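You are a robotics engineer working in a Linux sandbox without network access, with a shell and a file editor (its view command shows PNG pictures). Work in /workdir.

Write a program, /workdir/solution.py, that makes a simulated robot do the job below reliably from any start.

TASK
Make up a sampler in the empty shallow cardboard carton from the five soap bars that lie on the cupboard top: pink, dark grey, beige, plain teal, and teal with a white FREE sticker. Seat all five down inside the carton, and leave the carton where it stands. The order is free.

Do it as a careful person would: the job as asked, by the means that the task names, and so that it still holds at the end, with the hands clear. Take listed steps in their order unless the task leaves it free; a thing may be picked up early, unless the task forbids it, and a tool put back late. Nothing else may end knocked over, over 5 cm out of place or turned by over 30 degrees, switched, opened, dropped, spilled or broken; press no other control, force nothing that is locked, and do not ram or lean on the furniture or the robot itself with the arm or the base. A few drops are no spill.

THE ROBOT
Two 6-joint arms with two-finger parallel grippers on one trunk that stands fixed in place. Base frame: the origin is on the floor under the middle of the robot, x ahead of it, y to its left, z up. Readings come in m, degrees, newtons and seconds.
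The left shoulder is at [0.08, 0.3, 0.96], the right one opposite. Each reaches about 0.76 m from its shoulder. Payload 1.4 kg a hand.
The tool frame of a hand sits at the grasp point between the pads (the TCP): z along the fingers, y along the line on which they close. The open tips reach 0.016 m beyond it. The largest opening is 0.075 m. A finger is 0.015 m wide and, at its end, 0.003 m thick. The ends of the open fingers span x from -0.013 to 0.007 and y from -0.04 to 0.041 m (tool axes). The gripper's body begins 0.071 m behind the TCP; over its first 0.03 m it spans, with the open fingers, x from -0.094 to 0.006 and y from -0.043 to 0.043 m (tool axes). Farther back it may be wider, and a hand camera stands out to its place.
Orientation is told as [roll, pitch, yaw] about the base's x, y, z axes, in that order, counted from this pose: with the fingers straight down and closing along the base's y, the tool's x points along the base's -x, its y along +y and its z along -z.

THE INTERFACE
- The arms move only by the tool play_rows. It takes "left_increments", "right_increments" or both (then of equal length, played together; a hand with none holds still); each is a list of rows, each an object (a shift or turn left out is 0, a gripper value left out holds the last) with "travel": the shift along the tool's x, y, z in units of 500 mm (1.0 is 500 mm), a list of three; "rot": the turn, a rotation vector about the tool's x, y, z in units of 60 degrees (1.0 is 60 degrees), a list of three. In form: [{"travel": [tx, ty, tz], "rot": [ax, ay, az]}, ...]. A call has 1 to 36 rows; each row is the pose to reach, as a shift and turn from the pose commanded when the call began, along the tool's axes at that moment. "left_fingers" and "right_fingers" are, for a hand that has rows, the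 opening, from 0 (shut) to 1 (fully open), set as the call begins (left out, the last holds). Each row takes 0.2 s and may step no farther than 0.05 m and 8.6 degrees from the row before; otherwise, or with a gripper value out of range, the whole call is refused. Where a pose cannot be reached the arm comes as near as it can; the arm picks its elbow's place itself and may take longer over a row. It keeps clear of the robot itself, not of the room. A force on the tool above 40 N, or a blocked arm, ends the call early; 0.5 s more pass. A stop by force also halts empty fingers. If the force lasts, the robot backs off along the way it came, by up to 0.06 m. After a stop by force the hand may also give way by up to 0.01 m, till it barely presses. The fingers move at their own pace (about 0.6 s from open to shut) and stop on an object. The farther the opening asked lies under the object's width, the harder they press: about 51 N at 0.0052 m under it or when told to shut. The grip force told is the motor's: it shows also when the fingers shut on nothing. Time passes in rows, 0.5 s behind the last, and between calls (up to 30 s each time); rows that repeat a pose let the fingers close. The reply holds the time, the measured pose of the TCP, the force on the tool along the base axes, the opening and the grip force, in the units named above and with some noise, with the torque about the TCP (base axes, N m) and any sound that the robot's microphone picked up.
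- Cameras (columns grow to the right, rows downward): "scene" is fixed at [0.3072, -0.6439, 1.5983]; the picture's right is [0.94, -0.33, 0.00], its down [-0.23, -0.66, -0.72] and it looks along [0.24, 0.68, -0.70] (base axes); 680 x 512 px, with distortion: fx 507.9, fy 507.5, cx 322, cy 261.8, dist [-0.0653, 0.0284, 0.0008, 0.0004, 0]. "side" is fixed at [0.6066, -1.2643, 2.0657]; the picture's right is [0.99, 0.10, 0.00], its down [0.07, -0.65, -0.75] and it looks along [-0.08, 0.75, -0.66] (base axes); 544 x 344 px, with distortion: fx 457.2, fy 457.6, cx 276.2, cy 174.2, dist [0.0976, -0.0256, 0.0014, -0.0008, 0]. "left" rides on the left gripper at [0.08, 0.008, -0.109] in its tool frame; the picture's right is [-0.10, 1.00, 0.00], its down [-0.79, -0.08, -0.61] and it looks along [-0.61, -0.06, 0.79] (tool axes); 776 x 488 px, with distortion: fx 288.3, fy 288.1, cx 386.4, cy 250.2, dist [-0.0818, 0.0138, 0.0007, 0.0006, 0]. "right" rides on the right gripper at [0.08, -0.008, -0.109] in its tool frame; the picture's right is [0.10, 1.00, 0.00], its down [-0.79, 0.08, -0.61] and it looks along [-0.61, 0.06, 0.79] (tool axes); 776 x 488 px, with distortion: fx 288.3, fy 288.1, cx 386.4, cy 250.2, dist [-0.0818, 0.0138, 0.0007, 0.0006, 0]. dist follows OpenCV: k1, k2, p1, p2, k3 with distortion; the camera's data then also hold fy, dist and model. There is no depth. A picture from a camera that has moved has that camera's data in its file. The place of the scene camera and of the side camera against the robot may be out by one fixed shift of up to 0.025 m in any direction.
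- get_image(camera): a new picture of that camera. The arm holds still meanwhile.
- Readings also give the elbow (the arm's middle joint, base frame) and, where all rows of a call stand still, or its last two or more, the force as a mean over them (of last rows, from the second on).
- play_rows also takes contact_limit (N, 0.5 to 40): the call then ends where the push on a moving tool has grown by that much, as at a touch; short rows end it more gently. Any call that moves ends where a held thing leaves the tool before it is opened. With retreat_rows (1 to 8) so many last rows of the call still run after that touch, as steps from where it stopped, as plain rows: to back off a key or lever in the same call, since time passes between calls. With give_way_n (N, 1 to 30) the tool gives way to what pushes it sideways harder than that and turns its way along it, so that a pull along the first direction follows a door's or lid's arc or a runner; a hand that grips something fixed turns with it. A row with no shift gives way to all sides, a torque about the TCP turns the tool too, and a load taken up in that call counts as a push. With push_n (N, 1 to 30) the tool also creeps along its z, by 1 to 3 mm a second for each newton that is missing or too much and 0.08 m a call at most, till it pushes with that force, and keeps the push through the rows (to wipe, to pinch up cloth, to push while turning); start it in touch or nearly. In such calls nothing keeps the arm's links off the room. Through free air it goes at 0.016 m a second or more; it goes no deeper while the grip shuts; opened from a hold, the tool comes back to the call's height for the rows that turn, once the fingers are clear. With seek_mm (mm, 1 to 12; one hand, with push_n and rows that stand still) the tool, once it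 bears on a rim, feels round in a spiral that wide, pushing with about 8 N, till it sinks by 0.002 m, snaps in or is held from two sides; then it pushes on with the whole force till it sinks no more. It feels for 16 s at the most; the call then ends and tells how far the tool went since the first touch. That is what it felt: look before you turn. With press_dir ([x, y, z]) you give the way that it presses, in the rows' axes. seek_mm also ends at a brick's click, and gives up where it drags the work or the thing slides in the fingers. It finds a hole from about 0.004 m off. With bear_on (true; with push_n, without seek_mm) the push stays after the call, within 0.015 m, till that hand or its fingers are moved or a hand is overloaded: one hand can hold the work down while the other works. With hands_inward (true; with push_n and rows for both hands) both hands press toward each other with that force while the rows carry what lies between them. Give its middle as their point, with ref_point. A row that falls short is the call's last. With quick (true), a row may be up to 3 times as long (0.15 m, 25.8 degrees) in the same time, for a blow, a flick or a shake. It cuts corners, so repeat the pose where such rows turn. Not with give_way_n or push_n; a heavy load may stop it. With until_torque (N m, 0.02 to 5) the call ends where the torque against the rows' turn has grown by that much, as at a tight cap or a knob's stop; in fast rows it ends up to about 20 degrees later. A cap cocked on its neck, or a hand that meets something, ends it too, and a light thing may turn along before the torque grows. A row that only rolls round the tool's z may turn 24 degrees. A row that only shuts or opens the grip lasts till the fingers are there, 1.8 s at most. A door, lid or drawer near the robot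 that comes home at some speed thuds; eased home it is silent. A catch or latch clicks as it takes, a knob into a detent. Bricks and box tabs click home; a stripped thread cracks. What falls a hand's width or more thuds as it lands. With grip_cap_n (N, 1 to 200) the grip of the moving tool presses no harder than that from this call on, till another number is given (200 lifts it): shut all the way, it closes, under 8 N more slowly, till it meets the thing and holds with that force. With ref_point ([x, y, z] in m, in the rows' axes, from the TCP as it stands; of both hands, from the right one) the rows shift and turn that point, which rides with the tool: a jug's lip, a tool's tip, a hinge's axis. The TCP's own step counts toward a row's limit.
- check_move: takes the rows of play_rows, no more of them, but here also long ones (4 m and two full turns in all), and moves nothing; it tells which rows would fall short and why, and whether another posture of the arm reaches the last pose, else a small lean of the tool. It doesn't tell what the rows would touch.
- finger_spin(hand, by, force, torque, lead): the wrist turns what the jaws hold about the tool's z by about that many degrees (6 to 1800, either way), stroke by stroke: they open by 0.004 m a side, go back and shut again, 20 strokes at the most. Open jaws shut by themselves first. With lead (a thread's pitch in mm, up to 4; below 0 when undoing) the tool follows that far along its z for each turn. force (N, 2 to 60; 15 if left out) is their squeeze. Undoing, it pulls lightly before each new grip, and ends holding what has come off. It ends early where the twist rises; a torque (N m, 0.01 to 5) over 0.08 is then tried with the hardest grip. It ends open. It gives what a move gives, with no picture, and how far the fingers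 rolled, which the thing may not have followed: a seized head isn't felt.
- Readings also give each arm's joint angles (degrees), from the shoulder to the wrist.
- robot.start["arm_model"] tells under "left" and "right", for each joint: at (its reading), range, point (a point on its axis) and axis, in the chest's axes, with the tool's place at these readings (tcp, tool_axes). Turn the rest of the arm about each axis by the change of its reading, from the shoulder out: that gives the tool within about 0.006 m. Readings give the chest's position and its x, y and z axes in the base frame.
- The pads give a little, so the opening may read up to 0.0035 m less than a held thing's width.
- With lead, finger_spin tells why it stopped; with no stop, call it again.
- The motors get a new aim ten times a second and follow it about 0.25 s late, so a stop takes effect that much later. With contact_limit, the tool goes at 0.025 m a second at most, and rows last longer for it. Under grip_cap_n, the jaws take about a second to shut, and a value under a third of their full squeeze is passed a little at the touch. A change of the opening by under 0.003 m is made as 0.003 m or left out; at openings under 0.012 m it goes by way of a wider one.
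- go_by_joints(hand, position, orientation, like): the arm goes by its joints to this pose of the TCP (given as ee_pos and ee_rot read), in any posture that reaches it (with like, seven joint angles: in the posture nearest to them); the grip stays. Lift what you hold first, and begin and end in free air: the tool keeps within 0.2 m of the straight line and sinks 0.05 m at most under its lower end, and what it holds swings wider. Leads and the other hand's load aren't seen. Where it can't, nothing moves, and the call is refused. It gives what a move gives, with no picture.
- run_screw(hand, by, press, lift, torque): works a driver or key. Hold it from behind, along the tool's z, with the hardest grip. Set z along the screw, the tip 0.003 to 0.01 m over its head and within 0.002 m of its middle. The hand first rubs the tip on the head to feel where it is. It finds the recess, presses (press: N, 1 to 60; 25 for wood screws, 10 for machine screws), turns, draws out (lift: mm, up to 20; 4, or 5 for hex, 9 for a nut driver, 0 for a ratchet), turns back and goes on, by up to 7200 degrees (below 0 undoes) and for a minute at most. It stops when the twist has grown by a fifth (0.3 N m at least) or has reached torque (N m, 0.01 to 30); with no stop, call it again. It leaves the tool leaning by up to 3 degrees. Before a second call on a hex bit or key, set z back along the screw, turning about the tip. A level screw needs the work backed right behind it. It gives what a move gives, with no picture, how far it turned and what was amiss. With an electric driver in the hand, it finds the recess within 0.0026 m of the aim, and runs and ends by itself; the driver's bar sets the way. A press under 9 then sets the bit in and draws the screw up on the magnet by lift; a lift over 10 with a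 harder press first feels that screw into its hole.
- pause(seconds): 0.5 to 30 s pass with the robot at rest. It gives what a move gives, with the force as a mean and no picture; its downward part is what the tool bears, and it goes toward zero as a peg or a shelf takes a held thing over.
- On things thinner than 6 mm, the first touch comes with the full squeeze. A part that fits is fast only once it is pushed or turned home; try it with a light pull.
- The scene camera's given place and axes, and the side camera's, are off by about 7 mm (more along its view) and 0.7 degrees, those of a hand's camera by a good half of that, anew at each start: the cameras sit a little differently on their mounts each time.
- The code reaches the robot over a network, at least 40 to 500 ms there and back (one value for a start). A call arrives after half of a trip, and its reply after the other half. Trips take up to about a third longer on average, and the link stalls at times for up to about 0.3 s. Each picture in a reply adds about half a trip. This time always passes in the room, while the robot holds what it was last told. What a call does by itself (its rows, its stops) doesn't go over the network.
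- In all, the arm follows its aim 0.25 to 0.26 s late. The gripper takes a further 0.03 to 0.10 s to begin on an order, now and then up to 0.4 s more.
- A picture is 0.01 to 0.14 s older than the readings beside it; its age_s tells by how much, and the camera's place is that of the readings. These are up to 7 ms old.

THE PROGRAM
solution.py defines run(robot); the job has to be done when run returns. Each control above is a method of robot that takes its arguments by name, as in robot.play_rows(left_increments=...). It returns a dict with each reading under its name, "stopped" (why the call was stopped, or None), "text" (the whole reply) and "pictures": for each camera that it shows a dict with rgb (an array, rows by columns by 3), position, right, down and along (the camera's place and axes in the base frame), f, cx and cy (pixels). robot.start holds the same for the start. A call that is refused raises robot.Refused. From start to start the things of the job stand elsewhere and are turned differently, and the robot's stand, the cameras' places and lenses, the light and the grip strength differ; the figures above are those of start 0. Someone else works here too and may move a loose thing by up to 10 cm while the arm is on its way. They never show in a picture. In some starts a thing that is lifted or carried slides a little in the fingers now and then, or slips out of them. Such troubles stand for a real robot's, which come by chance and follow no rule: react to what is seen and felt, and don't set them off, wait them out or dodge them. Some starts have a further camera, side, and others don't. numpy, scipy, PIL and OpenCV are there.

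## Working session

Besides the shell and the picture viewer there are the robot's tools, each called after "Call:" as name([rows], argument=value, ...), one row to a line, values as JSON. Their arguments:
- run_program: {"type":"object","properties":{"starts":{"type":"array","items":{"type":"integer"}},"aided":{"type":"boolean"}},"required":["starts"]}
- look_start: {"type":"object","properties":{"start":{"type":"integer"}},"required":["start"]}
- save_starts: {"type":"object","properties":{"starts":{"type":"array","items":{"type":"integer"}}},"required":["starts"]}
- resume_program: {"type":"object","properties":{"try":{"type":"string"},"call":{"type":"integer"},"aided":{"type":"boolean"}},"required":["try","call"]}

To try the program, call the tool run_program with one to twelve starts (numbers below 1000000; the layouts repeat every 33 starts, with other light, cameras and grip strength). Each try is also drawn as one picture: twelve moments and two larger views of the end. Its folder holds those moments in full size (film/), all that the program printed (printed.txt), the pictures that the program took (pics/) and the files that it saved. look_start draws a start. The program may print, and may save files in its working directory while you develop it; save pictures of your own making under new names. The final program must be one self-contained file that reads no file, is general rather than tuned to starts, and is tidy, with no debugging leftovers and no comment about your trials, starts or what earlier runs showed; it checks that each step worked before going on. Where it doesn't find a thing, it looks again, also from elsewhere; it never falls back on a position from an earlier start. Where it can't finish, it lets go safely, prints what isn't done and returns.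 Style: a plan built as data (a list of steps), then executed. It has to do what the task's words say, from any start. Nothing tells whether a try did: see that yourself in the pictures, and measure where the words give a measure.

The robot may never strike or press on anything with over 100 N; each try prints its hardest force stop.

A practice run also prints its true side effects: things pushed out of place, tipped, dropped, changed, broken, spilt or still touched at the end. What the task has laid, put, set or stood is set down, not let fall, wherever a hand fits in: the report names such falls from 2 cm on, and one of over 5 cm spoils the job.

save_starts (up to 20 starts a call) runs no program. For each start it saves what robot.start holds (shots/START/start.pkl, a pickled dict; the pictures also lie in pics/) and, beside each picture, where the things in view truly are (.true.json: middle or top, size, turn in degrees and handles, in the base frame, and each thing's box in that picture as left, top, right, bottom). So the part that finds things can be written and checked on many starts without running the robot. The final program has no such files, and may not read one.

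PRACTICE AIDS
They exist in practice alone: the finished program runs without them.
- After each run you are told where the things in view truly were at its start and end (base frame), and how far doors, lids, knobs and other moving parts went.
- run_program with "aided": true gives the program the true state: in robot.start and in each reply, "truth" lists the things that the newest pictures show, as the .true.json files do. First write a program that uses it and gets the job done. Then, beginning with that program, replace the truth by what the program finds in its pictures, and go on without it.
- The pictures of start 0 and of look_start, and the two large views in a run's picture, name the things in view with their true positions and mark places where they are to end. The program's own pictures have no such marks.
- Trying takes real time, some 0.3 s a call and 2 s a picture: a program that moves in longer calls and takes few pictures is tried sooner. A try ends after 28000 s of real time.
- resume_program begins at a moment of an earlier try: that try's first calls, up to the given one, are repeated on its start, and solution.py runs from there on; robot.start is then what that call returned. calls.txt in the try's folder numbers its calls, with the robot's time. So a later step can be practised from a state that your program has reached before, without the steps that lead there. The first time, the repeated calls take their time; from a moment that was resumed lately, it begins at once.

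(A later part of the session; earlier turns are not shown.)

View /workdir/view/a.png

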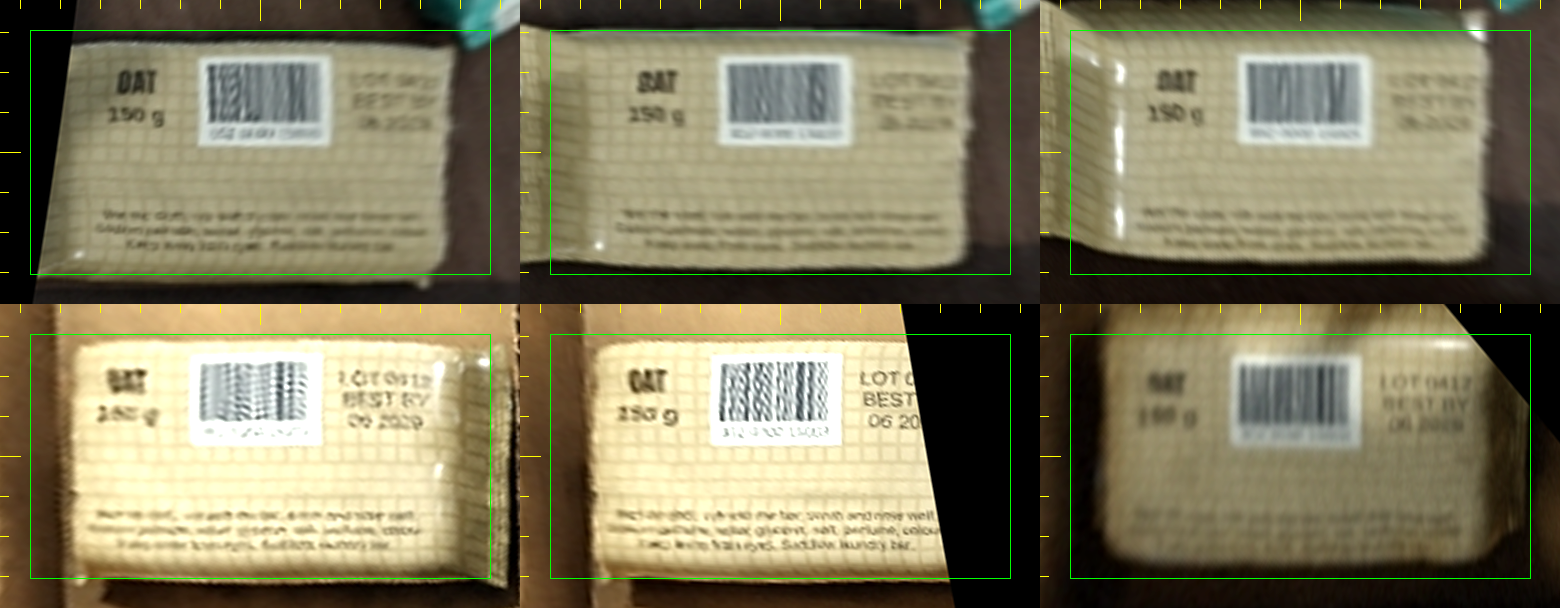

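```bash
cd /workdir; wc -l src/*.py; cat src/10_geometry.py src/20_vision.py
```

```text
  192 src/10_geometry.py
  384 src/20_vision.py
  227 src/30_world.py
  220 src/40_reach.py
  298 src/50_plan.py
  100 src/60_motion.py
  290 src/70_job.py
 1711 total
"""Pack five soap bars into the shallow carton, flat and in two layers.

The hand cameras find the bars (by their labels) and the carton (by its outline), and every
picture also refines a model of each arm's errors. From what has been seen a plan is built as a
list of steps. The steps are executed and checked one by one, and the plan is built anew
whenever the world turns out to differ from it.
"""
import contextlib
import functools
import itertools
from collections import namedtuple

import cv2
import numpy as np
from scipy.spatial.transform import Rotation

NAMES = ("pink", "dark grey", "beige", "plain teal", "stickered teal")
TOP = 0.86                                    # height of the cupboard top
BAR = np.array([0.0575, 0.0305, 0.0105])      # half sizes
CARTON = np.array([0.131, 0.079, 0.030])
WALL = 0.003
FLOOR, RIM = TOP + WALL, TOP + 2 * CARTON[2]
OPEN = 0.075
UP = np.array([0.0, 0.0, 1.0])


# ---------------------------------------------------------------------------------- geometry

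def rigid(turn=(0, 0, 0), shift=(0, 0, 0)):
    """4 x 4 pose (or a stack of them) from a rotation vector and a shift."""
    turn, shift = np.broadcast_arrays(np.array(turn, float), np.array(shift, float))
    pose = np.zeros(turn.shape[:-1] + (4, 4))
    pose[..., :3, :3] = Rotation.from_rotvec(turn.reshape(-1, 3).copy()).as_matrix().reshape(turn.shape + (3,))
    pose[..., :3, 3], pose[..., 3, 3] = shift, 1
    return pose


def screw(x):
    return rigid(x[:3], x[3:])


def unscrew(pose):
    return np.r_[Rotation.from_matrix(pose[:3, :3]).as_rotvec(), pose[:3, 3]]


def inv(pose):
    return np.linalg.inv(pose)


def put(pose, points):
    """Points given in the frame of pose, told in the frame that pose is given in."""
    return points @ np.swapaxes(pose[..., :3, :3], -1, -2) + pose[..., None, :3, 3]


def adjoint(pose):
    turn, shift = pose[:3, :3], pose[:3, 3]
    return np.block([[turn, np.zeros((3, 3))], [np.cross(shift, turn.T).T, turn]])


def flat(x, y, z, yaw):
    return rigid((0, 0, yaw), (x, y, z))


def yaw_of(pose):
    return np.arctan2(pose[..., 1, 0], pose[..., 0, 0])


def shifted(pose, by):
    return rigid(shift=by) @ pose


def blend(a, b, share):
    """Poses on the straight way from a to b."""
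    share = np.asarray(share, float)[..., None]
    pose = a @ rigid(share * unscrew(inv(a) @ b)[:3])
    pose[..., :3, 3] = a[:3, 3] + share * (b[:3, 3] - a[:3, 3])
    return pose


def apart(a, b):
    """Distance and angle between two poses."""
    step = unscrew(inv(a) @ b)
    return np.linalg.norm(step[3:]), np.linalg.norm(step[:3])


def gap(a, b):
    return np.linalg.norm(a[:3, 3] - b[:3, 3])


def aligned(pose, like):
    """The pose of a box, or that with its other end foremost, whichever is nearer to the given one."""
    return pose @ rigid(np.pi * UP * (pose[:3, 0] @ like[:3, 0] < 0))


def lattice(*axes):
    return np.stack(np.meshgrid(*axes, indexing="ij"), -1).reshape(-1, len(axes))


def corners(half):
    return lattice(*[(-h, h) for h in half])


def half_of(name):
    return CARTON if name == "carton" else BAR


def solids_of(name, pose):
    """A thing as a list of boxes (pose, half sizes)."""
    if name != "carton":
        return [(pose, BAR)]
    walls = []
    for axis, sign in itertools.product((0, 1), (-1, 1)):
        half, middle = CARTON.copy(), np.zeros(3)
        half[axis], middle[axis] = WALL / 2, sign * (CARTON[axis] - WALL / 2)
        walls.append((pose @ rigid(shift=middle), half))
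    return walls


class Arm:
    """Kinematics of one arm, with the errors between its readings and the truth."""

    AXES = np.array([[0, 0, 1], [0, 1, 0], [0, 1, 0], [0, 1, 0], [1, 0, 0], [0, 0, 1]], float)
    LINKS = np.array([[0.02, 0, 0], [0, 0, 0.264], [-0.06, 0, 0.245], [0, 0, 0.074],
                      [0, 0, 0], [0.044, 0, 0.1663]])
    LOW = np.radians([-100, -80, 31, -84, -80, -112])
    HIGH = np.radians([100, 110, 165, 84, 80, 112])
    # Spread of the errors: base (turn, shift), joint zeros, camera mount (turn, shift).
    SPREAD = np.r_[[0.015] * 3, [0.012] * 3, np.radians([1, 1.5, 1.5, 4, 4, 4]),
                   [0.006] * 3, [0.004] * 3]

    def __init__(self, name, start):
        self.name, self.side = name, 1 if name == "left" else -1
        self.foot = np.array([0.06, 0.3 * self.side, start["chest position"][2]])
        self.mount = inv(self.reading(start)) @ camera_pose(start["pictures"][name])
        self.base, self.zeros, self.seat = np.eye(4), np.zeros(6), np.eye(4)

    def reading(self, reply):
        turn = Rotation.from_euler("xyz", reply[self.name + "_ee_rot"], degrees=True)
        return rigid(turn.as_rotvec(), reply[self.name + "_ee_pos"]) @ rigid((0, np.pi, 0))

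    def frames(self, joints):
        frames = [rigid(shift=self.foot)]
        for turn, link in zip(rigid(self.AXES * joints[:, None]), rigid(shift=self.LINKS)):
            frames.append(frames[-1] @ turn @ link)
        return frames

    def invert(self, pose):
        """Joint angles of the ideal arm; out of reach, the elbow comes out straight."""
        turn = pose[..., :3, :3]
        wrist = pose[..., :3, 3] - turn @ self.LINKS[5] - self.foot
        swing = np.arctan2(wrist[..., 1], wrist[..., 0])
        cos, sin = np.cos(swing)[..., None], np.sin(swing)[..., None]
        ahead = cos * turn[..., 0, :] + sin * turn[..., 1, :]
        across = cos * turn[..., 1, :] - sin * turn[..., 0, :]
        pitch = np.arctan2(ahead[..., 2], turn[..., 2, 2]) % (2 * np.pi)
        out = np.hypot(wrist[..., 0], wrist[..., 1]) - self.LINKS[0, 0] - self.LINKS[3, 2] * np.sin(pitch)
        up = wrist[..., 2] - self.LINKS[3, 2] * np.cos(pitch)
        upper, fore = np.linalg.norm(self.LINKS[1:3], axis=1)
        bend = np.arccos(np.clip((out**2 + up**2 - upper**2 - fore**2) / (2 * upper * fore), -1, 1))
        shoulder = np.arctan2(out, up) - np.arctan2(fore * np.sin(bend), upper + fore * np.cos(bend))
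        elbow = bend - np.arctan2(self.LINKS[2, 0], self.LINKS[2, 2])
        return np.stack([swing, shoulder, elbow, pitch - shoulder - elbow,
                         -np.arcsin(np.clip(across[..., 2], -1, 1)),
                         np.arctan2(across[..., 0], across[..., 1])], -1)

    def tool(self, joints):
        """Where the tool truly is at these joint readings."""
        return self.base @ self.frames(joints + self.zeros)[-1]

    def camera(self, joints):
        return self.tool(joints) @ self.mount @ self.seat

    def joints_for(self, pose):
        return self.invert(inv(self.base) @ pose) - self.zeros

    def slack(self, pose):
        """How far the joints stay within their range, as read and in truth (radians)."""
        joints = self.joints_for(pose)
        return np.min([np.minimum(q - self.LOW, self.HIGH - q).min(-1)
                       for q in (joints, joints + self.zeros)], axis=0)


def camera_pose(picture):
    axes = np.column_stack([picture["right"], picture["down"], picture["along"]])
    return rigid(Rotation.from_matrix(axes).as_rotvec(), picture["position"])


def hand_pose(point, heading, lean=0.0, tilt=0.0):
    """Tool pose whose fingers point down, leant towards heading and tilted sideways."""
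    heading, lean, tilt = (np.asarray(a, float)[..., None] for a in (heading, lean, tilt))
    x, y, z = np.eye(3)
    return rigid(heading * z, point) @ rigid(tilt * x) @ rigid((np.pi - lean) * y)


# ------------------------------------------------------------------------------------ vision

# The open gripper's outline as its own camera sees it (left hand, tool frame, mm).
OUTLINE = (
    [(6.9, -39.2, 10.8), (6.9, -44.5, -16.1), (7.0, -60.9, -54.8), (7.1, -60.9, -62.4)],
    [(5.9, -60.8, -63.3), (-41.5, -61.3, -62.8)],
    [(5.6, -37.5, 13.6), (-1.2, -37.6, 15.8), (-9.6, -37.5, 12.4), (-48.6, -37.6, -44.0)],
    [(-0.6, -19.2, -71.1), (-1.3, 1.0, -70.8)],
    [(7.0, 2.5, -74.4), (6.9, 2.2, -67.7)],
    [(7.5, 4.6, -65.3), (7.2, 26.4, -65.1)],
    [(5.8, 37.5, 13.1), (-1.0, 37.5, 16.0), (-11.3, 37.3, 10.1), (-40.3, 37.7, -32.2)],
    [(7.0, 39.4, 10.6), (7.4, 44.3, -16.7), (6.8, 59.2, -51.0), (6.4, 59.7, -71.1)])
# One finger in slices from tip to root: tool z, least tool x, thickness.
FINGER = np.array([[0.016, -0.003, 0.003], [0.012, -0.011, 0.003], [-0.016, -0.030, 0.0075],
                   [-0.044, -0.050, 0.019], [-0.055, -0.090, 0.0235], [-0.071, -0.094, 0.0235]])
FINGER_EDGE = 0.007                           # greatest tool x of a finger

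# The wrapper's print (bar frame, mm): white shapes, the brand's letters, the sticker.
WHITE = (
    [(-28.3, 20.4), (-18.1, 20.4), (-13.5, 15.5), (-15.9, 13.8), (-18.2, 15.6), (-18.2, 5.3),
     (-27.9, 5.3), (-27.9, 15.5), (-30.0, 13.7), (-32.4, 15.5)],
    [(-5.4, 19.9), (8.0, 19.8), (8.7, 5.1), (-4.9, 5.0)],
    [(19.8, 20.0), (24.2, 20.0), (24.2, 11.3), (29.0, 9.1), (28.0, 5.8), (20.0, 8.7)],
    [(-57, -11.8), (57, -12.0), (57, -22.3), (-57, -22.3)])
BRAND = (
    [(-25, -1.9), (-27.6, -0.7), (-30.2, -2.2), (-24.8, -5.8), (-27.4, -7.3), (-30.5, -6)],
    [(-22, -0.8), (-22, -6), (-19.1, -7.4), (-16.1, -6), (-16.1, -0.8)],
    [(-12.9, -0.8), (-8.7, -1), (-6.9, -4.2), (-8.7, -7.2), (-12.9, -7.3), (-12.9, -0.8)],
    [(-4.1, -0.9), (0, -1.1), (1.9, -4.2), (0, -7.2), (-4.1, -7.4), (-4.1, -0.9)],
    [(4.9, -0.9), (4.9, -7.4), (9.9, -7.5)],
    [(15.1, -0.9), (17.9, -2.1), (17.9, -6.3), (15.1, -7.6), (12.3, -6.2), (12.3, -2.1), (15.1, -0.9)],
    [(20.7, -1), (23, -7.4), (25.5, -1.3), (28, -7.5), (30.4, -1.1)])
LABEL_Z, LABEL_HALF = 0.010, np.array([0.045, 0.025])
# Tint of each wrapper against its white: log(red / green), log(green / blue).
TINTS = {"pink": (0.36, -0.18), "dark grey": (-0.08, -0.12), "beige": (0.08, 0.32), "teal": (-0.7, 0.03)}

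# How a held bar may shift between the pads (turn, shift in its own frame), and where to seek it then.
HOLD_SPREAD = np.array([0.02, 0.1, 0.02, 0.01, 0.001, 0.004])
SLIDES = rigid([(0, turn, 0) for turn in (0, 0.2, -0.2, 0, 0, 0)],
               [(0, 0, 0)] * 3 + [(0.012, 0, 0), (-0.012, 0, 0), (0, 0, -0.01)])

CELL = 0.0025                                 # top view of the work area
PLAN_ORIGIN, PLAN_SHAPE = np.array([0.2, -0.7]), (320, 560)
PLAN = (lattice(*map(np.arange, PLAN_SHAPE)) * CELL + PLAN_ORIGIN).reshape(PLAN_SHAPE + (2,))

# What a picture says about a pose: its normal equations there, and how well it matched.
Fit = namedtuple("Fit", "pose hessian gradient quality name")


def blur(image, across, down=None):
    return cv2.GaussianBlur(image, (0, 0), sigmaX=across, sigmaY=down or across)


def sample(image, uv):
    uv = np.float32(uv)
    return cv2.remap(image, uv[..., 0], uv[..., 1], cv2.INTER_LINEAR)


@functools.lru_cache(maxsize=100)
def label_image(blur_x, blur_y):
    """Layers of the print at 0.5 mm a pixel: white shapes, brand, sticker, the sort's own word."""
    def layer(shapes=(), strokes=(), box=None):
        image = np.zeros((257, 481), np.uint8)
        if box:
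            shapes = [[box[:2], (box[2], box[1]), box[2:], (box[0], box[3])]]
        shapes, strokes = ([np.int32((np.array(p) + (60, 32)) * 64) for p in group] for group in (shapes, strokes))
        cv2.fillPoly(image, shapes, 1, shift=4)
        cv2.polylines(image, strokes, False, 1, 6, shift=4)
        return np.float32(image[::2, ::2])

    white = layer(WHITE)
    small_print = (0.7 * layer(box=(-43.6, -20.1, -31.2, -13.7)) + 0.3 * layer(box=(-5.4, -18.6, 23.7, -15.6))
                   + 0.5 * layer(box=(29.4, -18.8, 43.7, -15.0)))
    sticker = np.maximum(white, layer(box=(-0.4, 2.7, 36.0, 18.5))) - white - 0.9 * layer(box=(7, 5.2, 28.5, 16))
    layers = [white - small_print, layer(strokes=BRAND), sticker, layer(box=(-31.2, -20.2, -12.1, -13.8))]
    return blur(np.dstack(layers), blur_x, blur_y)


def label_at(xy, blur_xy):
    return sample(label_image(*np.maximum(np.round(blur_xy / 0.00025), 1) / 2), (xy + (0.060, 0.032)) / 0.0005)


def finger_points(width):
    """Corner points of the slices of both fingers, shaped (2, slices, 4, 3)."""
    one = np.array([[(x, width / 2 + y, z) for x in (back, FINGER_EDGE) for y in (0, thick)]
                    for z, back, thick in FINGER])
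    return np.array([one, one * (1, -1, 1)])


def along_edges(edges, spacing):
    """Points and unit tangents along straight edges."""
    points, tangents = [], []
    for a, b in edges:
        length = np.linalg.norm(b - a)
        count = max(2, int(length / spacing))
        points.append(a + np.outer((np.arange(count) + 0.5) / count, b - a))
        tangents.append(np.tile((b - a) / length, (count, 1)))
    return np.vstack(points), np.vstack(tangents)


def descend(measure, pose, scales, spread=(0.06, 0.012)):
    """Gauss-Newton on a pose from coarse to fine, loosely held to where it began."""
    prior, begin, fit = np.diag(np.repeat(spread, 3) ** -2.0), inv(pose), None
    for scale in scales:
        fit = measure(pose, scale)
        if fit is None:
            break
        pose = pose @ screw(-np.linalg.solve(fit.hessian + prior, fit.gradient + prior @ unscrew(begin @ pose)))
    return fit


class View:
    """One picture of a hand camera."""

    def __init__(self, arm, picture, width):
        self.arm, self.width, self.rgb = arm, width, picture["rgb"]
        self.joints = arm.invert(camera_pose(picture) @ inv(arm.mount))
        self.focal = np.array([picture["f"], picture.get("fy", picture["f"])])
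        self.centre = np.array([picture["cx"], picture["cy"]]) - 0.5
        self.lens = picture.get("dist", [0] * 5)
        self.wobble, self.sightings, self.pose = np.eye(4), [], None
        self.locate()

    def locate(self):
        self.pose = self.arm.camera(self.joints) @ self.wobble

    def pixels(self, points):
        """Where points of the camera's frame show in the picture."""
        k1, k2, p1, p2, k3 = self.lens
        x, y = np.moveaxis(points[..., :2] / np.maximum(points[..., 2:], 1e-3), -1, 0)
        r = np.minimum(x * x + y * y, 6)
        gain = 1 + r * (k1 + r * (k2 + r * k3))
        bent = np.stack([x * gain + 2 * p1 * x * y + p2 * (r + 2 * x * x),
                         y * gain + 2 * p2 * x * y + p1 * (r + 2 * y * y)], -1)
        return np.clip(bent * self.focal + self.centre, -9999, 9999)

    def project(self, points, pose=np.eye(4)):
        return self.pixels(put(inv(self.pose) @ pose, points))


class Reader:
    """Finds bars and the carton in one view."""

    def __init__(self, view):
        self.view = view
        colour = np.float32(view.rgb)
        self.white, self.soft = colour.min(2) - 0.4 * colour.max(2), blur(colour, 0.7)
        self.tint = -np.diff(np.log(blur(colour, 1.0) + 10), axis=2)
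        rows, columns = self.white.shape
        fingers = view.pixels(put(inv(view.arm.mount @ view.arm.seat), finger_points(view.width)))
        hand = np.zeros((rows, columns), np.uint8)
        body = np.vstack([fingers[:, -1].reshape(-1, 2), [(columns / 3, rows), (columns / 1.5, rows)]])
        for part in (*fingers, body):
            cv2.fillConvexPoly(hand, cv2.convexHull(np.int32(part.reshape(-1, 2))), 1)
        self.tint -= np.median(self.tint[hand > 0], axis=0)           # the gripper is neutral grey
        self.free = np.float32(cv2.dilate(hand, np.ones((11, 11), np.uint8)) == 0)

    def visible(self, points, solids):
        """Which points (base frame) are in the picture and behind neither hand nor solids."""
        clear = sample(self.free, self.view.project(points)) > 0.99
        for pose, half in solids:
            eye = put(inv(pose), self.view.pose[None, :3, 3])[0]
            ray = put(inv(pose), points) - eye + 1e-9
            near, far = (-half - eye) / ray, (half - eye) / ray
            enter, leave = np.minimum(near, far).max(-1), np.maximum(near, far).min(-1)
            clear &= (enter > leave) | (enter > 1) | (leave < 0)
        return clear

    def from_above(self, image, z, steepness=0.35):
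        """The image laid out on the plane at height z, and where that is worth anything."""
        points = np.dstack([PLAN, np.full(PLAN_SHAPE, z)])
        uv, eye = self.view.project(points), self.view.pose[:3, 3]
        steep = eye[2] - z > steepness * np.linalg.norm(points - eye, axis=2)
        return sample(image, uv), steep & (sample(self.free, uv) > 0.99)

    def label_seeds(self):
        """Poses at which the top view looks like a label, best first."""
        plan, valid = self.from_above(self.white, TOP + 0.022)
        weight = np.float32(valid)
        plan = (blur(plan * weight, 0.8) / (blur(weight, 0.8) + 1e-3)
                - blur(plan * weight, 4) / (blur(weight, 4) + 1e-3)) * weight
        left, top, width, height = cv2.boundingRect(np.uint8(valid))
        if min(width, height) < 20:
            return []
        plan = plan[top:top + height, left:left + width]
        offsets = lattice(*[np.arange(-20, 21) * CELL] * 2).reshape(41, 41, 2)
        yaws, scores = np.radians(np.arange(0, 360, 10)), []
        for yaw in yaws:
            xy = offsets @ flat(0, 0, 0, yaw)[:2, :2]
            window = np.float32((abs(xy) < LABEL_HALF - 0.002).all(2))
            pattern = (label_at(xy, np.full(2, 0.0025)) - label_at(xy, np.full(2, 0.01)))[..., 0] * window
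            energy = cv2.filter2D(plan**2, -1, window) + 4 * window.sum()
            scores.append(cv2.filter2D(plan, -1, pattern / np.linalg.norm(pattern)) / np.sqrt(energy))
        best, which = np.max(scores, 0), np.argmax(scores, 0)
        peaks = np.argwhere((best == cv2.dilate(best, np.ones((9, 9)))) & (best > 0.42))
        peaks = sorted(map(tuple, peaks), key=lambda at: -best[at])[:10]
        return [flat(*PLAN[top + at[0], left + at[1]], TOP + BAR[2], yaws[which[at]]) for at in peaks]

    def fit_bar(self, pose, solids):
        fit = descend(lambda at, scale: self.match_label(at, scale / 1000, solids), pose,
                      (5, 5, 4, 3, 3, 2, 2, 1, 1, 0.5, 0.5, 0.5))
        return fit if fit and fit.quality > 0.8 else None

    def fit_held(self, grip):
        """The tool in the frame of the bar that it holds, given what it was; None if that does not show."""
        tool = self.view.pose @ inv(self.view.arm.mount @ self.view.arm.seat)
        for slide in SLIDES:
            fit = self.fit_bar(tool @ inv(grip) @ slide, [])
            if fit:
                prior, off = np.diag(HOLD_SPREAD**-2), unscrew(grip @ inv(tool) @ fit.pose)
                step = np.linalg.solve(fit.hessian / 4 + prior, fit.gradient / 4 + prior @ off)
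                return inv(fit.pose @ screw(-step)) @ tool
        return None

    def match_label(self, pose, smooth, solids):
        """Compare the picture with the print of a bar at this pose."""
        eye = (inv(pose) @ self.view.pose)[:3, 3]
        cross = self.view.project(np.array([[0, 0, LABEL_Z], [1e-3, 0, LABEL_Z], [0, 1e-3, LABEL_Z]]), pose)
        footprint = 1e-3 * np.linalg.norm(np.linalg.pinv(cross[1:] - cross[0]), axis=0)
        if eye[2] < LABEL_Z + 0.01 or not 1e-4 < footprint.max() < 0.005:
            return None
        step = np.clip(max(footprint.min(), smooth / 2), 0.0006, 0.002)
        xs, ys = (np.arange(-int(h / step), int(h / step) + 1) * step for h in LABEL_HALF)
        points = lattice(xs, ys, [LABEL_Z]).reshape(len(xs), len(ys), 3)
        seen = self.visible(put(pose, points), solids)
        if seen.mean() < 0.4:
            return None
        uv, layers = self.view.project(points, pose), label_at(points[..., :2], footprint)
        white, printed = sample(self.white, uv), seen & (layers[..., 0] > 0.6)
        if printed.any():
            glare = np.float32(white > 1.2 * np.percentile(white[printed], 40) + 5)
            seen &= blur(glare, 0.003 / step) < 0.08 + 30 * smooth**1.2
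        if seen.mean() < 0.35:
            return None
        weight = np.float32(seen)[..., None]
        stack = np.dstack([white, layers, weight]) * weight
        fine, coarse = (blur(stack, s / step) for s in (smooth, smooth + 0.009))
        stack = fine[..., :5] / (fine[..., 5:] + 1e-3) - coarse[..., :5] / (coarse[..., 5:] + 1e-3)
        shown, basis, trust = stack[seen][:, 0], stack[seen][:, 1:], 1.0
        for _ in range(3):
            solver = np.linalg.solve((basis.T * trust) @ basis + np.eye(4) * 0.05, basis.T * trust)
            gains = solver @ shown
            misfit = shown - basis @ gains
            noise = max(1.48 * np.median(abs(misfit)), 0.04 * abs(gains[0]), 0.4)
            trust = 1 / (1 + (misfit / (2.4 * noise)) ** 2)
        if gains[0] < 3:
            return None
        slope = np.dstack(np.gradient(stack @ np.r_[1, gains] / 2, step))[seen]
        rays = points[seen] - eye
        slope = np.c_[slope, -(slope * rays[:, :2]).sum(1) / rays[:, 2]]
        change = np.c_[np.cross(points[seen], slope), slope]
        change -= basis @ (solver @ change)
        weighted = change.T * trust * step**2 / (16 * np.prod(np.hypot(footprint, smooth)) + 2e-5) / noise**2
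        return Fit(pose, weighted @ change, weighted @ misfit, np.corrcoef(shown, basis @ gains)[0, 1],
                   self.name_bar(sample(self.tint, uv)[seen], layers[seen], gains))

    @staticmethod
    def name_bar(tint, layers, gains):
        """Which bar this is; just "teal" where the sticker's place is hidden."""
        body = np.median(tint[abs(layers).sum(1) < 0.3], axis=0) if (abs(layers).sum(1) < 0.3).any() else 0
        name = min(TINTS, key=lambda n: min(np.linalg.norm(body - np.multiply(TINTS[n], k)) for k in (0.5, 1)))
        if name == "teal" and (abs(layers[:, 2]) > 0.2).mean() > 0.03:
            return "stickered teal" if gains[2] > 0.35 * gains[0] else "plain teal"
        return name

    def carton_votes(self):
        """Top view: above zero under cardboard, below zero on anything else, zero if unseen."""
        red, yellow = np.moveaxis(self.tint, 2, 0)
        card = np.where((red > 0.1) & (yellow > 0), np.clip((yellow - 0.19) / 0.12, 0, 1) - 0.4, -0.1)
        low, high = (self.from_above(card, z, 0.25) for z in (TOP, RIM))
        return np.minimum(low[0], high[0]) * (low[1] & high[1])

    def fit_carton(self, pose, solids):
        def measure(at, reach):
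            eye = (inv(at) @ self.view.pose)[:3, 3]
            ends = corners(CARTON)
            outline = [(a, b) for a, b in itertools.combinations(ends, 2)
                       if (a != b).sum() == 1 and ((np.sign(a) * eye > CARTON) & (a == b)).sum() == 1]
            points, tangents = along_edges(outline, 0.005)
            seen = self.visible(put(at, points)[None], solids)[0]
            return match_edges(self.view, self.soft, at, points[seen], tangents[seen], reach,
                               self.tint[..., 1], self.free) if seen.sum() > 25 else None

        fits = (descend(measure, pose, (6, 5, 4, 3, 3, 3), (0.01, 0.004)),
                descend(measure, pose, (14, 12, 8, 8, 5, 4, 3, 3, 3)))
        near, far = (fit.quality if fit and fit.quality > 0.65 else 0 for fit in fits)
        return fits[int(far > near + 0.15)]._replace(name="carton") if near or far else None


def edge_frames(view, pose, points, tangents):
    """Pixels of edge points, their normals in the picture, and how the pixels move with the points."""
    uv = view.project(points, pose)
    moves = np.stack([(view.project(points + axis * 1e-4, pose) - uv) / 1e-4 for axis in np.eye(3)], -1)
    normals = np.einsum("nij,nj->ni", moves, tangents)[:, ::-1] * (1, -1)
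    return uv, normals / (np.linalg.norm(normals, axis=1, keepdims=True) + 1e-9), moves


def match_edges(view, image, pose, points, tangents, reach, inner=None, free=None):
    """Compare model edges with the nearest strong edges; inner is an image that is higher inside."""
    uv, normals, moves = edge_frames(view, pose, points, tangents)
    normals *= np.sign(np.einsum("ni,nij,nj->n", normals, moves, points))[:, None]
    steps = np.arange(-reach - 3, reach + 3.1, 0.5)
    lines = uv[:, None] + steps[:, None] * normals[:, None]
    profile, steps = sample(image, lines), steps[6:-6]
    strength = np.linalg.norm(profile[:, 5:-7] - profile[:, 7:-5], axis=2)
    drop, usable = np.ones_like(strength), np.ones(len(uv), bool)
    if inner is not None:
        drop, usable = sample(inner, lines), sample(free, lines).min(1) > 0.99
        drop = np.clip(drop[:, :-12] - drop[:, 12:], 0, 0.3)
    rows = np.arange(len(uv))
    peak = np.clip((strength * drop * np.exp(-0.5 * (steps / reach) ** 2)).argmax(1), 1, len(steps) - 2)
    before, at, after = (strength[rows, peak + k] for k in (-1, 0, 1))
    offset = steps[peak] + 0.5 * np.clip(0.5 * (before - after) / np.minimum(before - 2 * at + after, -1e-6), -1, 1)
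    found = usable & (drop[rows, peak] * np.clip(at / 8, 1, 5) > 0.12)
    if found.sum() < 20:
        return None
    slope, noise = np.einsum("ni,nij->nj", normals, moves), max(0.5, reach / 4)
    change = np.c_[np.cross(points, slope), slope]
    weighted = change.T * found * 0.4 / (noise**2 + (offset / 2) ** 2)
    return Fit(pose, weighted @ change, -weighted @ offset, (found & (abs(offset) < 1.5)).sum() / usable.sum(), None)


def fit_gripper(views):
    """Where the open gripper sits in its camera's frame, from the mean of several views."""
    view, arm = views[0], views[0].arm
    image = blur(np.mean([v.rgb for v in views], axis=0, dtype=np.float32), 0.8)
    lines = [np.array(line) * (1, arm.side, 1) / 1000 for line in OUTLINE]
    points, tangents = along_edges([edge for line in lines for edge in zip(line, line[1:])], 0.002)
    pose = view.pose @ inv(arm.mount)
    normals = edge_frames(view, pose, points, tangents)[1][::3]
    shifts = lattice(*[np.linspace(-0.015, 0.015, 25)] * 3)
    uv = view.project(points[::3] + shifts[:, None], pose)
    strength = np.linalg.norm(sample(image, uv + 2 * normals) - sample(image, uv - 2 * normals), axis=2)
    pose = pose @ rigid(shift=shifts[np.minimum(strength, 20).mean(1).argmax()])
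    fit = descend(lambda at, reach: match_edges(view, image, at, points, tangents, reach),
                  pose, (5, 4, 3, 2, 2), (0.008, 0.004))
    return fit._replace(pose=inv(view.pose) @ fit.pose) if fit and fit.quality > 0.7 else None


def find_carton(votes):
    """The pose at which the carton's footprint gathers most votes, or None."""
    offsets = lattice(*[np.arange(-62, 63) * CELL] * 2).reshape(125, 125, 2)
    best, pose = 0.02, None
    for yaw in np.radians(np.arange(0, 180, 4)):
        window = np.float32((abs(offsets @ flat(0, 0, 0, yaw)[:2, :2]) < CARTON[:2]).all(2))
        score = cv2.filter2D(np.float32(votes), -1, window / window.sum(), borderType=cv2.BORDER_CONSTANT)
        at = np.unravel_index(score.argmax(), PLAN_SHAPE)
        if score[at] > best:
            best, pose = score[at], flat(*PLAN[at], TOP + CARTON[2], yaw)
    return pose


class Clutter:
    """Whatever else stands on the top: all within the wood's outline that has not the wood's tint."""

    def __init__(self, views, things, ground):
        def square(cells):
            return np.ones((cells, cells), np.uint8)

        points = np.dstack([PLAN, np.full(PLAN_SHAPE, TOP)])
        solids = [(pose, half_of(name) + 0.008) for name, pose in things.items()]
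        plans, valid = [], []
        for reader in map(Reader, views):
            plan, worth = reader.from_above(reader.tint, TOP, 0.25)
            plans.append(plan)
            valid.append(worth & reader.visible(points, solids))
        plans, valid = np.array(plans), np.array(valid)
        wood = np.median(plans[valid & self.filled((ground[..., ::-1] - PLAN_ORIGIN[::-1]) / CELL)], axis=0)
        votes = (valid * np.sign(np.linalg.norm(plans - wood, axis=3) - 0.14)).sum(0)
        bare = cv2.findNonZero(cv2.morphologyEx(np.uint8(votes < 0), cv2.MORPH_OPEN, square(15)))
        top = cv2.erode(np.uint8(self.filled(bare)), square(21)) > 0 if bare is not None else False
        sheen = (abs(put(inv(things["carton"]), points)[..., :2]) < CARTON[:2] + 0.04).all(2)
        taken = cv2.morphologyEx(np.uint8((votes > 0) & top & ~sheen), cv2.MORPH_OPEN, square(7))
        self.distances = (cv2.distanceTransform(1 - taken, cv2.DIST_L2, 5) - 1) * CELL

    @staticmethod
    def filled(cells):
        return cv2.fillConvexPoly(np.zeros(PLAN_SHAPE, np.uint8), cv2.convexHull(np.int32(cells)), 1) > 0

    def distance(self, points):
        cells = np.clip(np.int32((points[..., :2] - PLAN_ORIGIN) / CELL + 0.5), 0, np.subtract(PLAN_SHAPE, 1))
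        return self.distances[cells[..., 0], cells[..., 1]]
```

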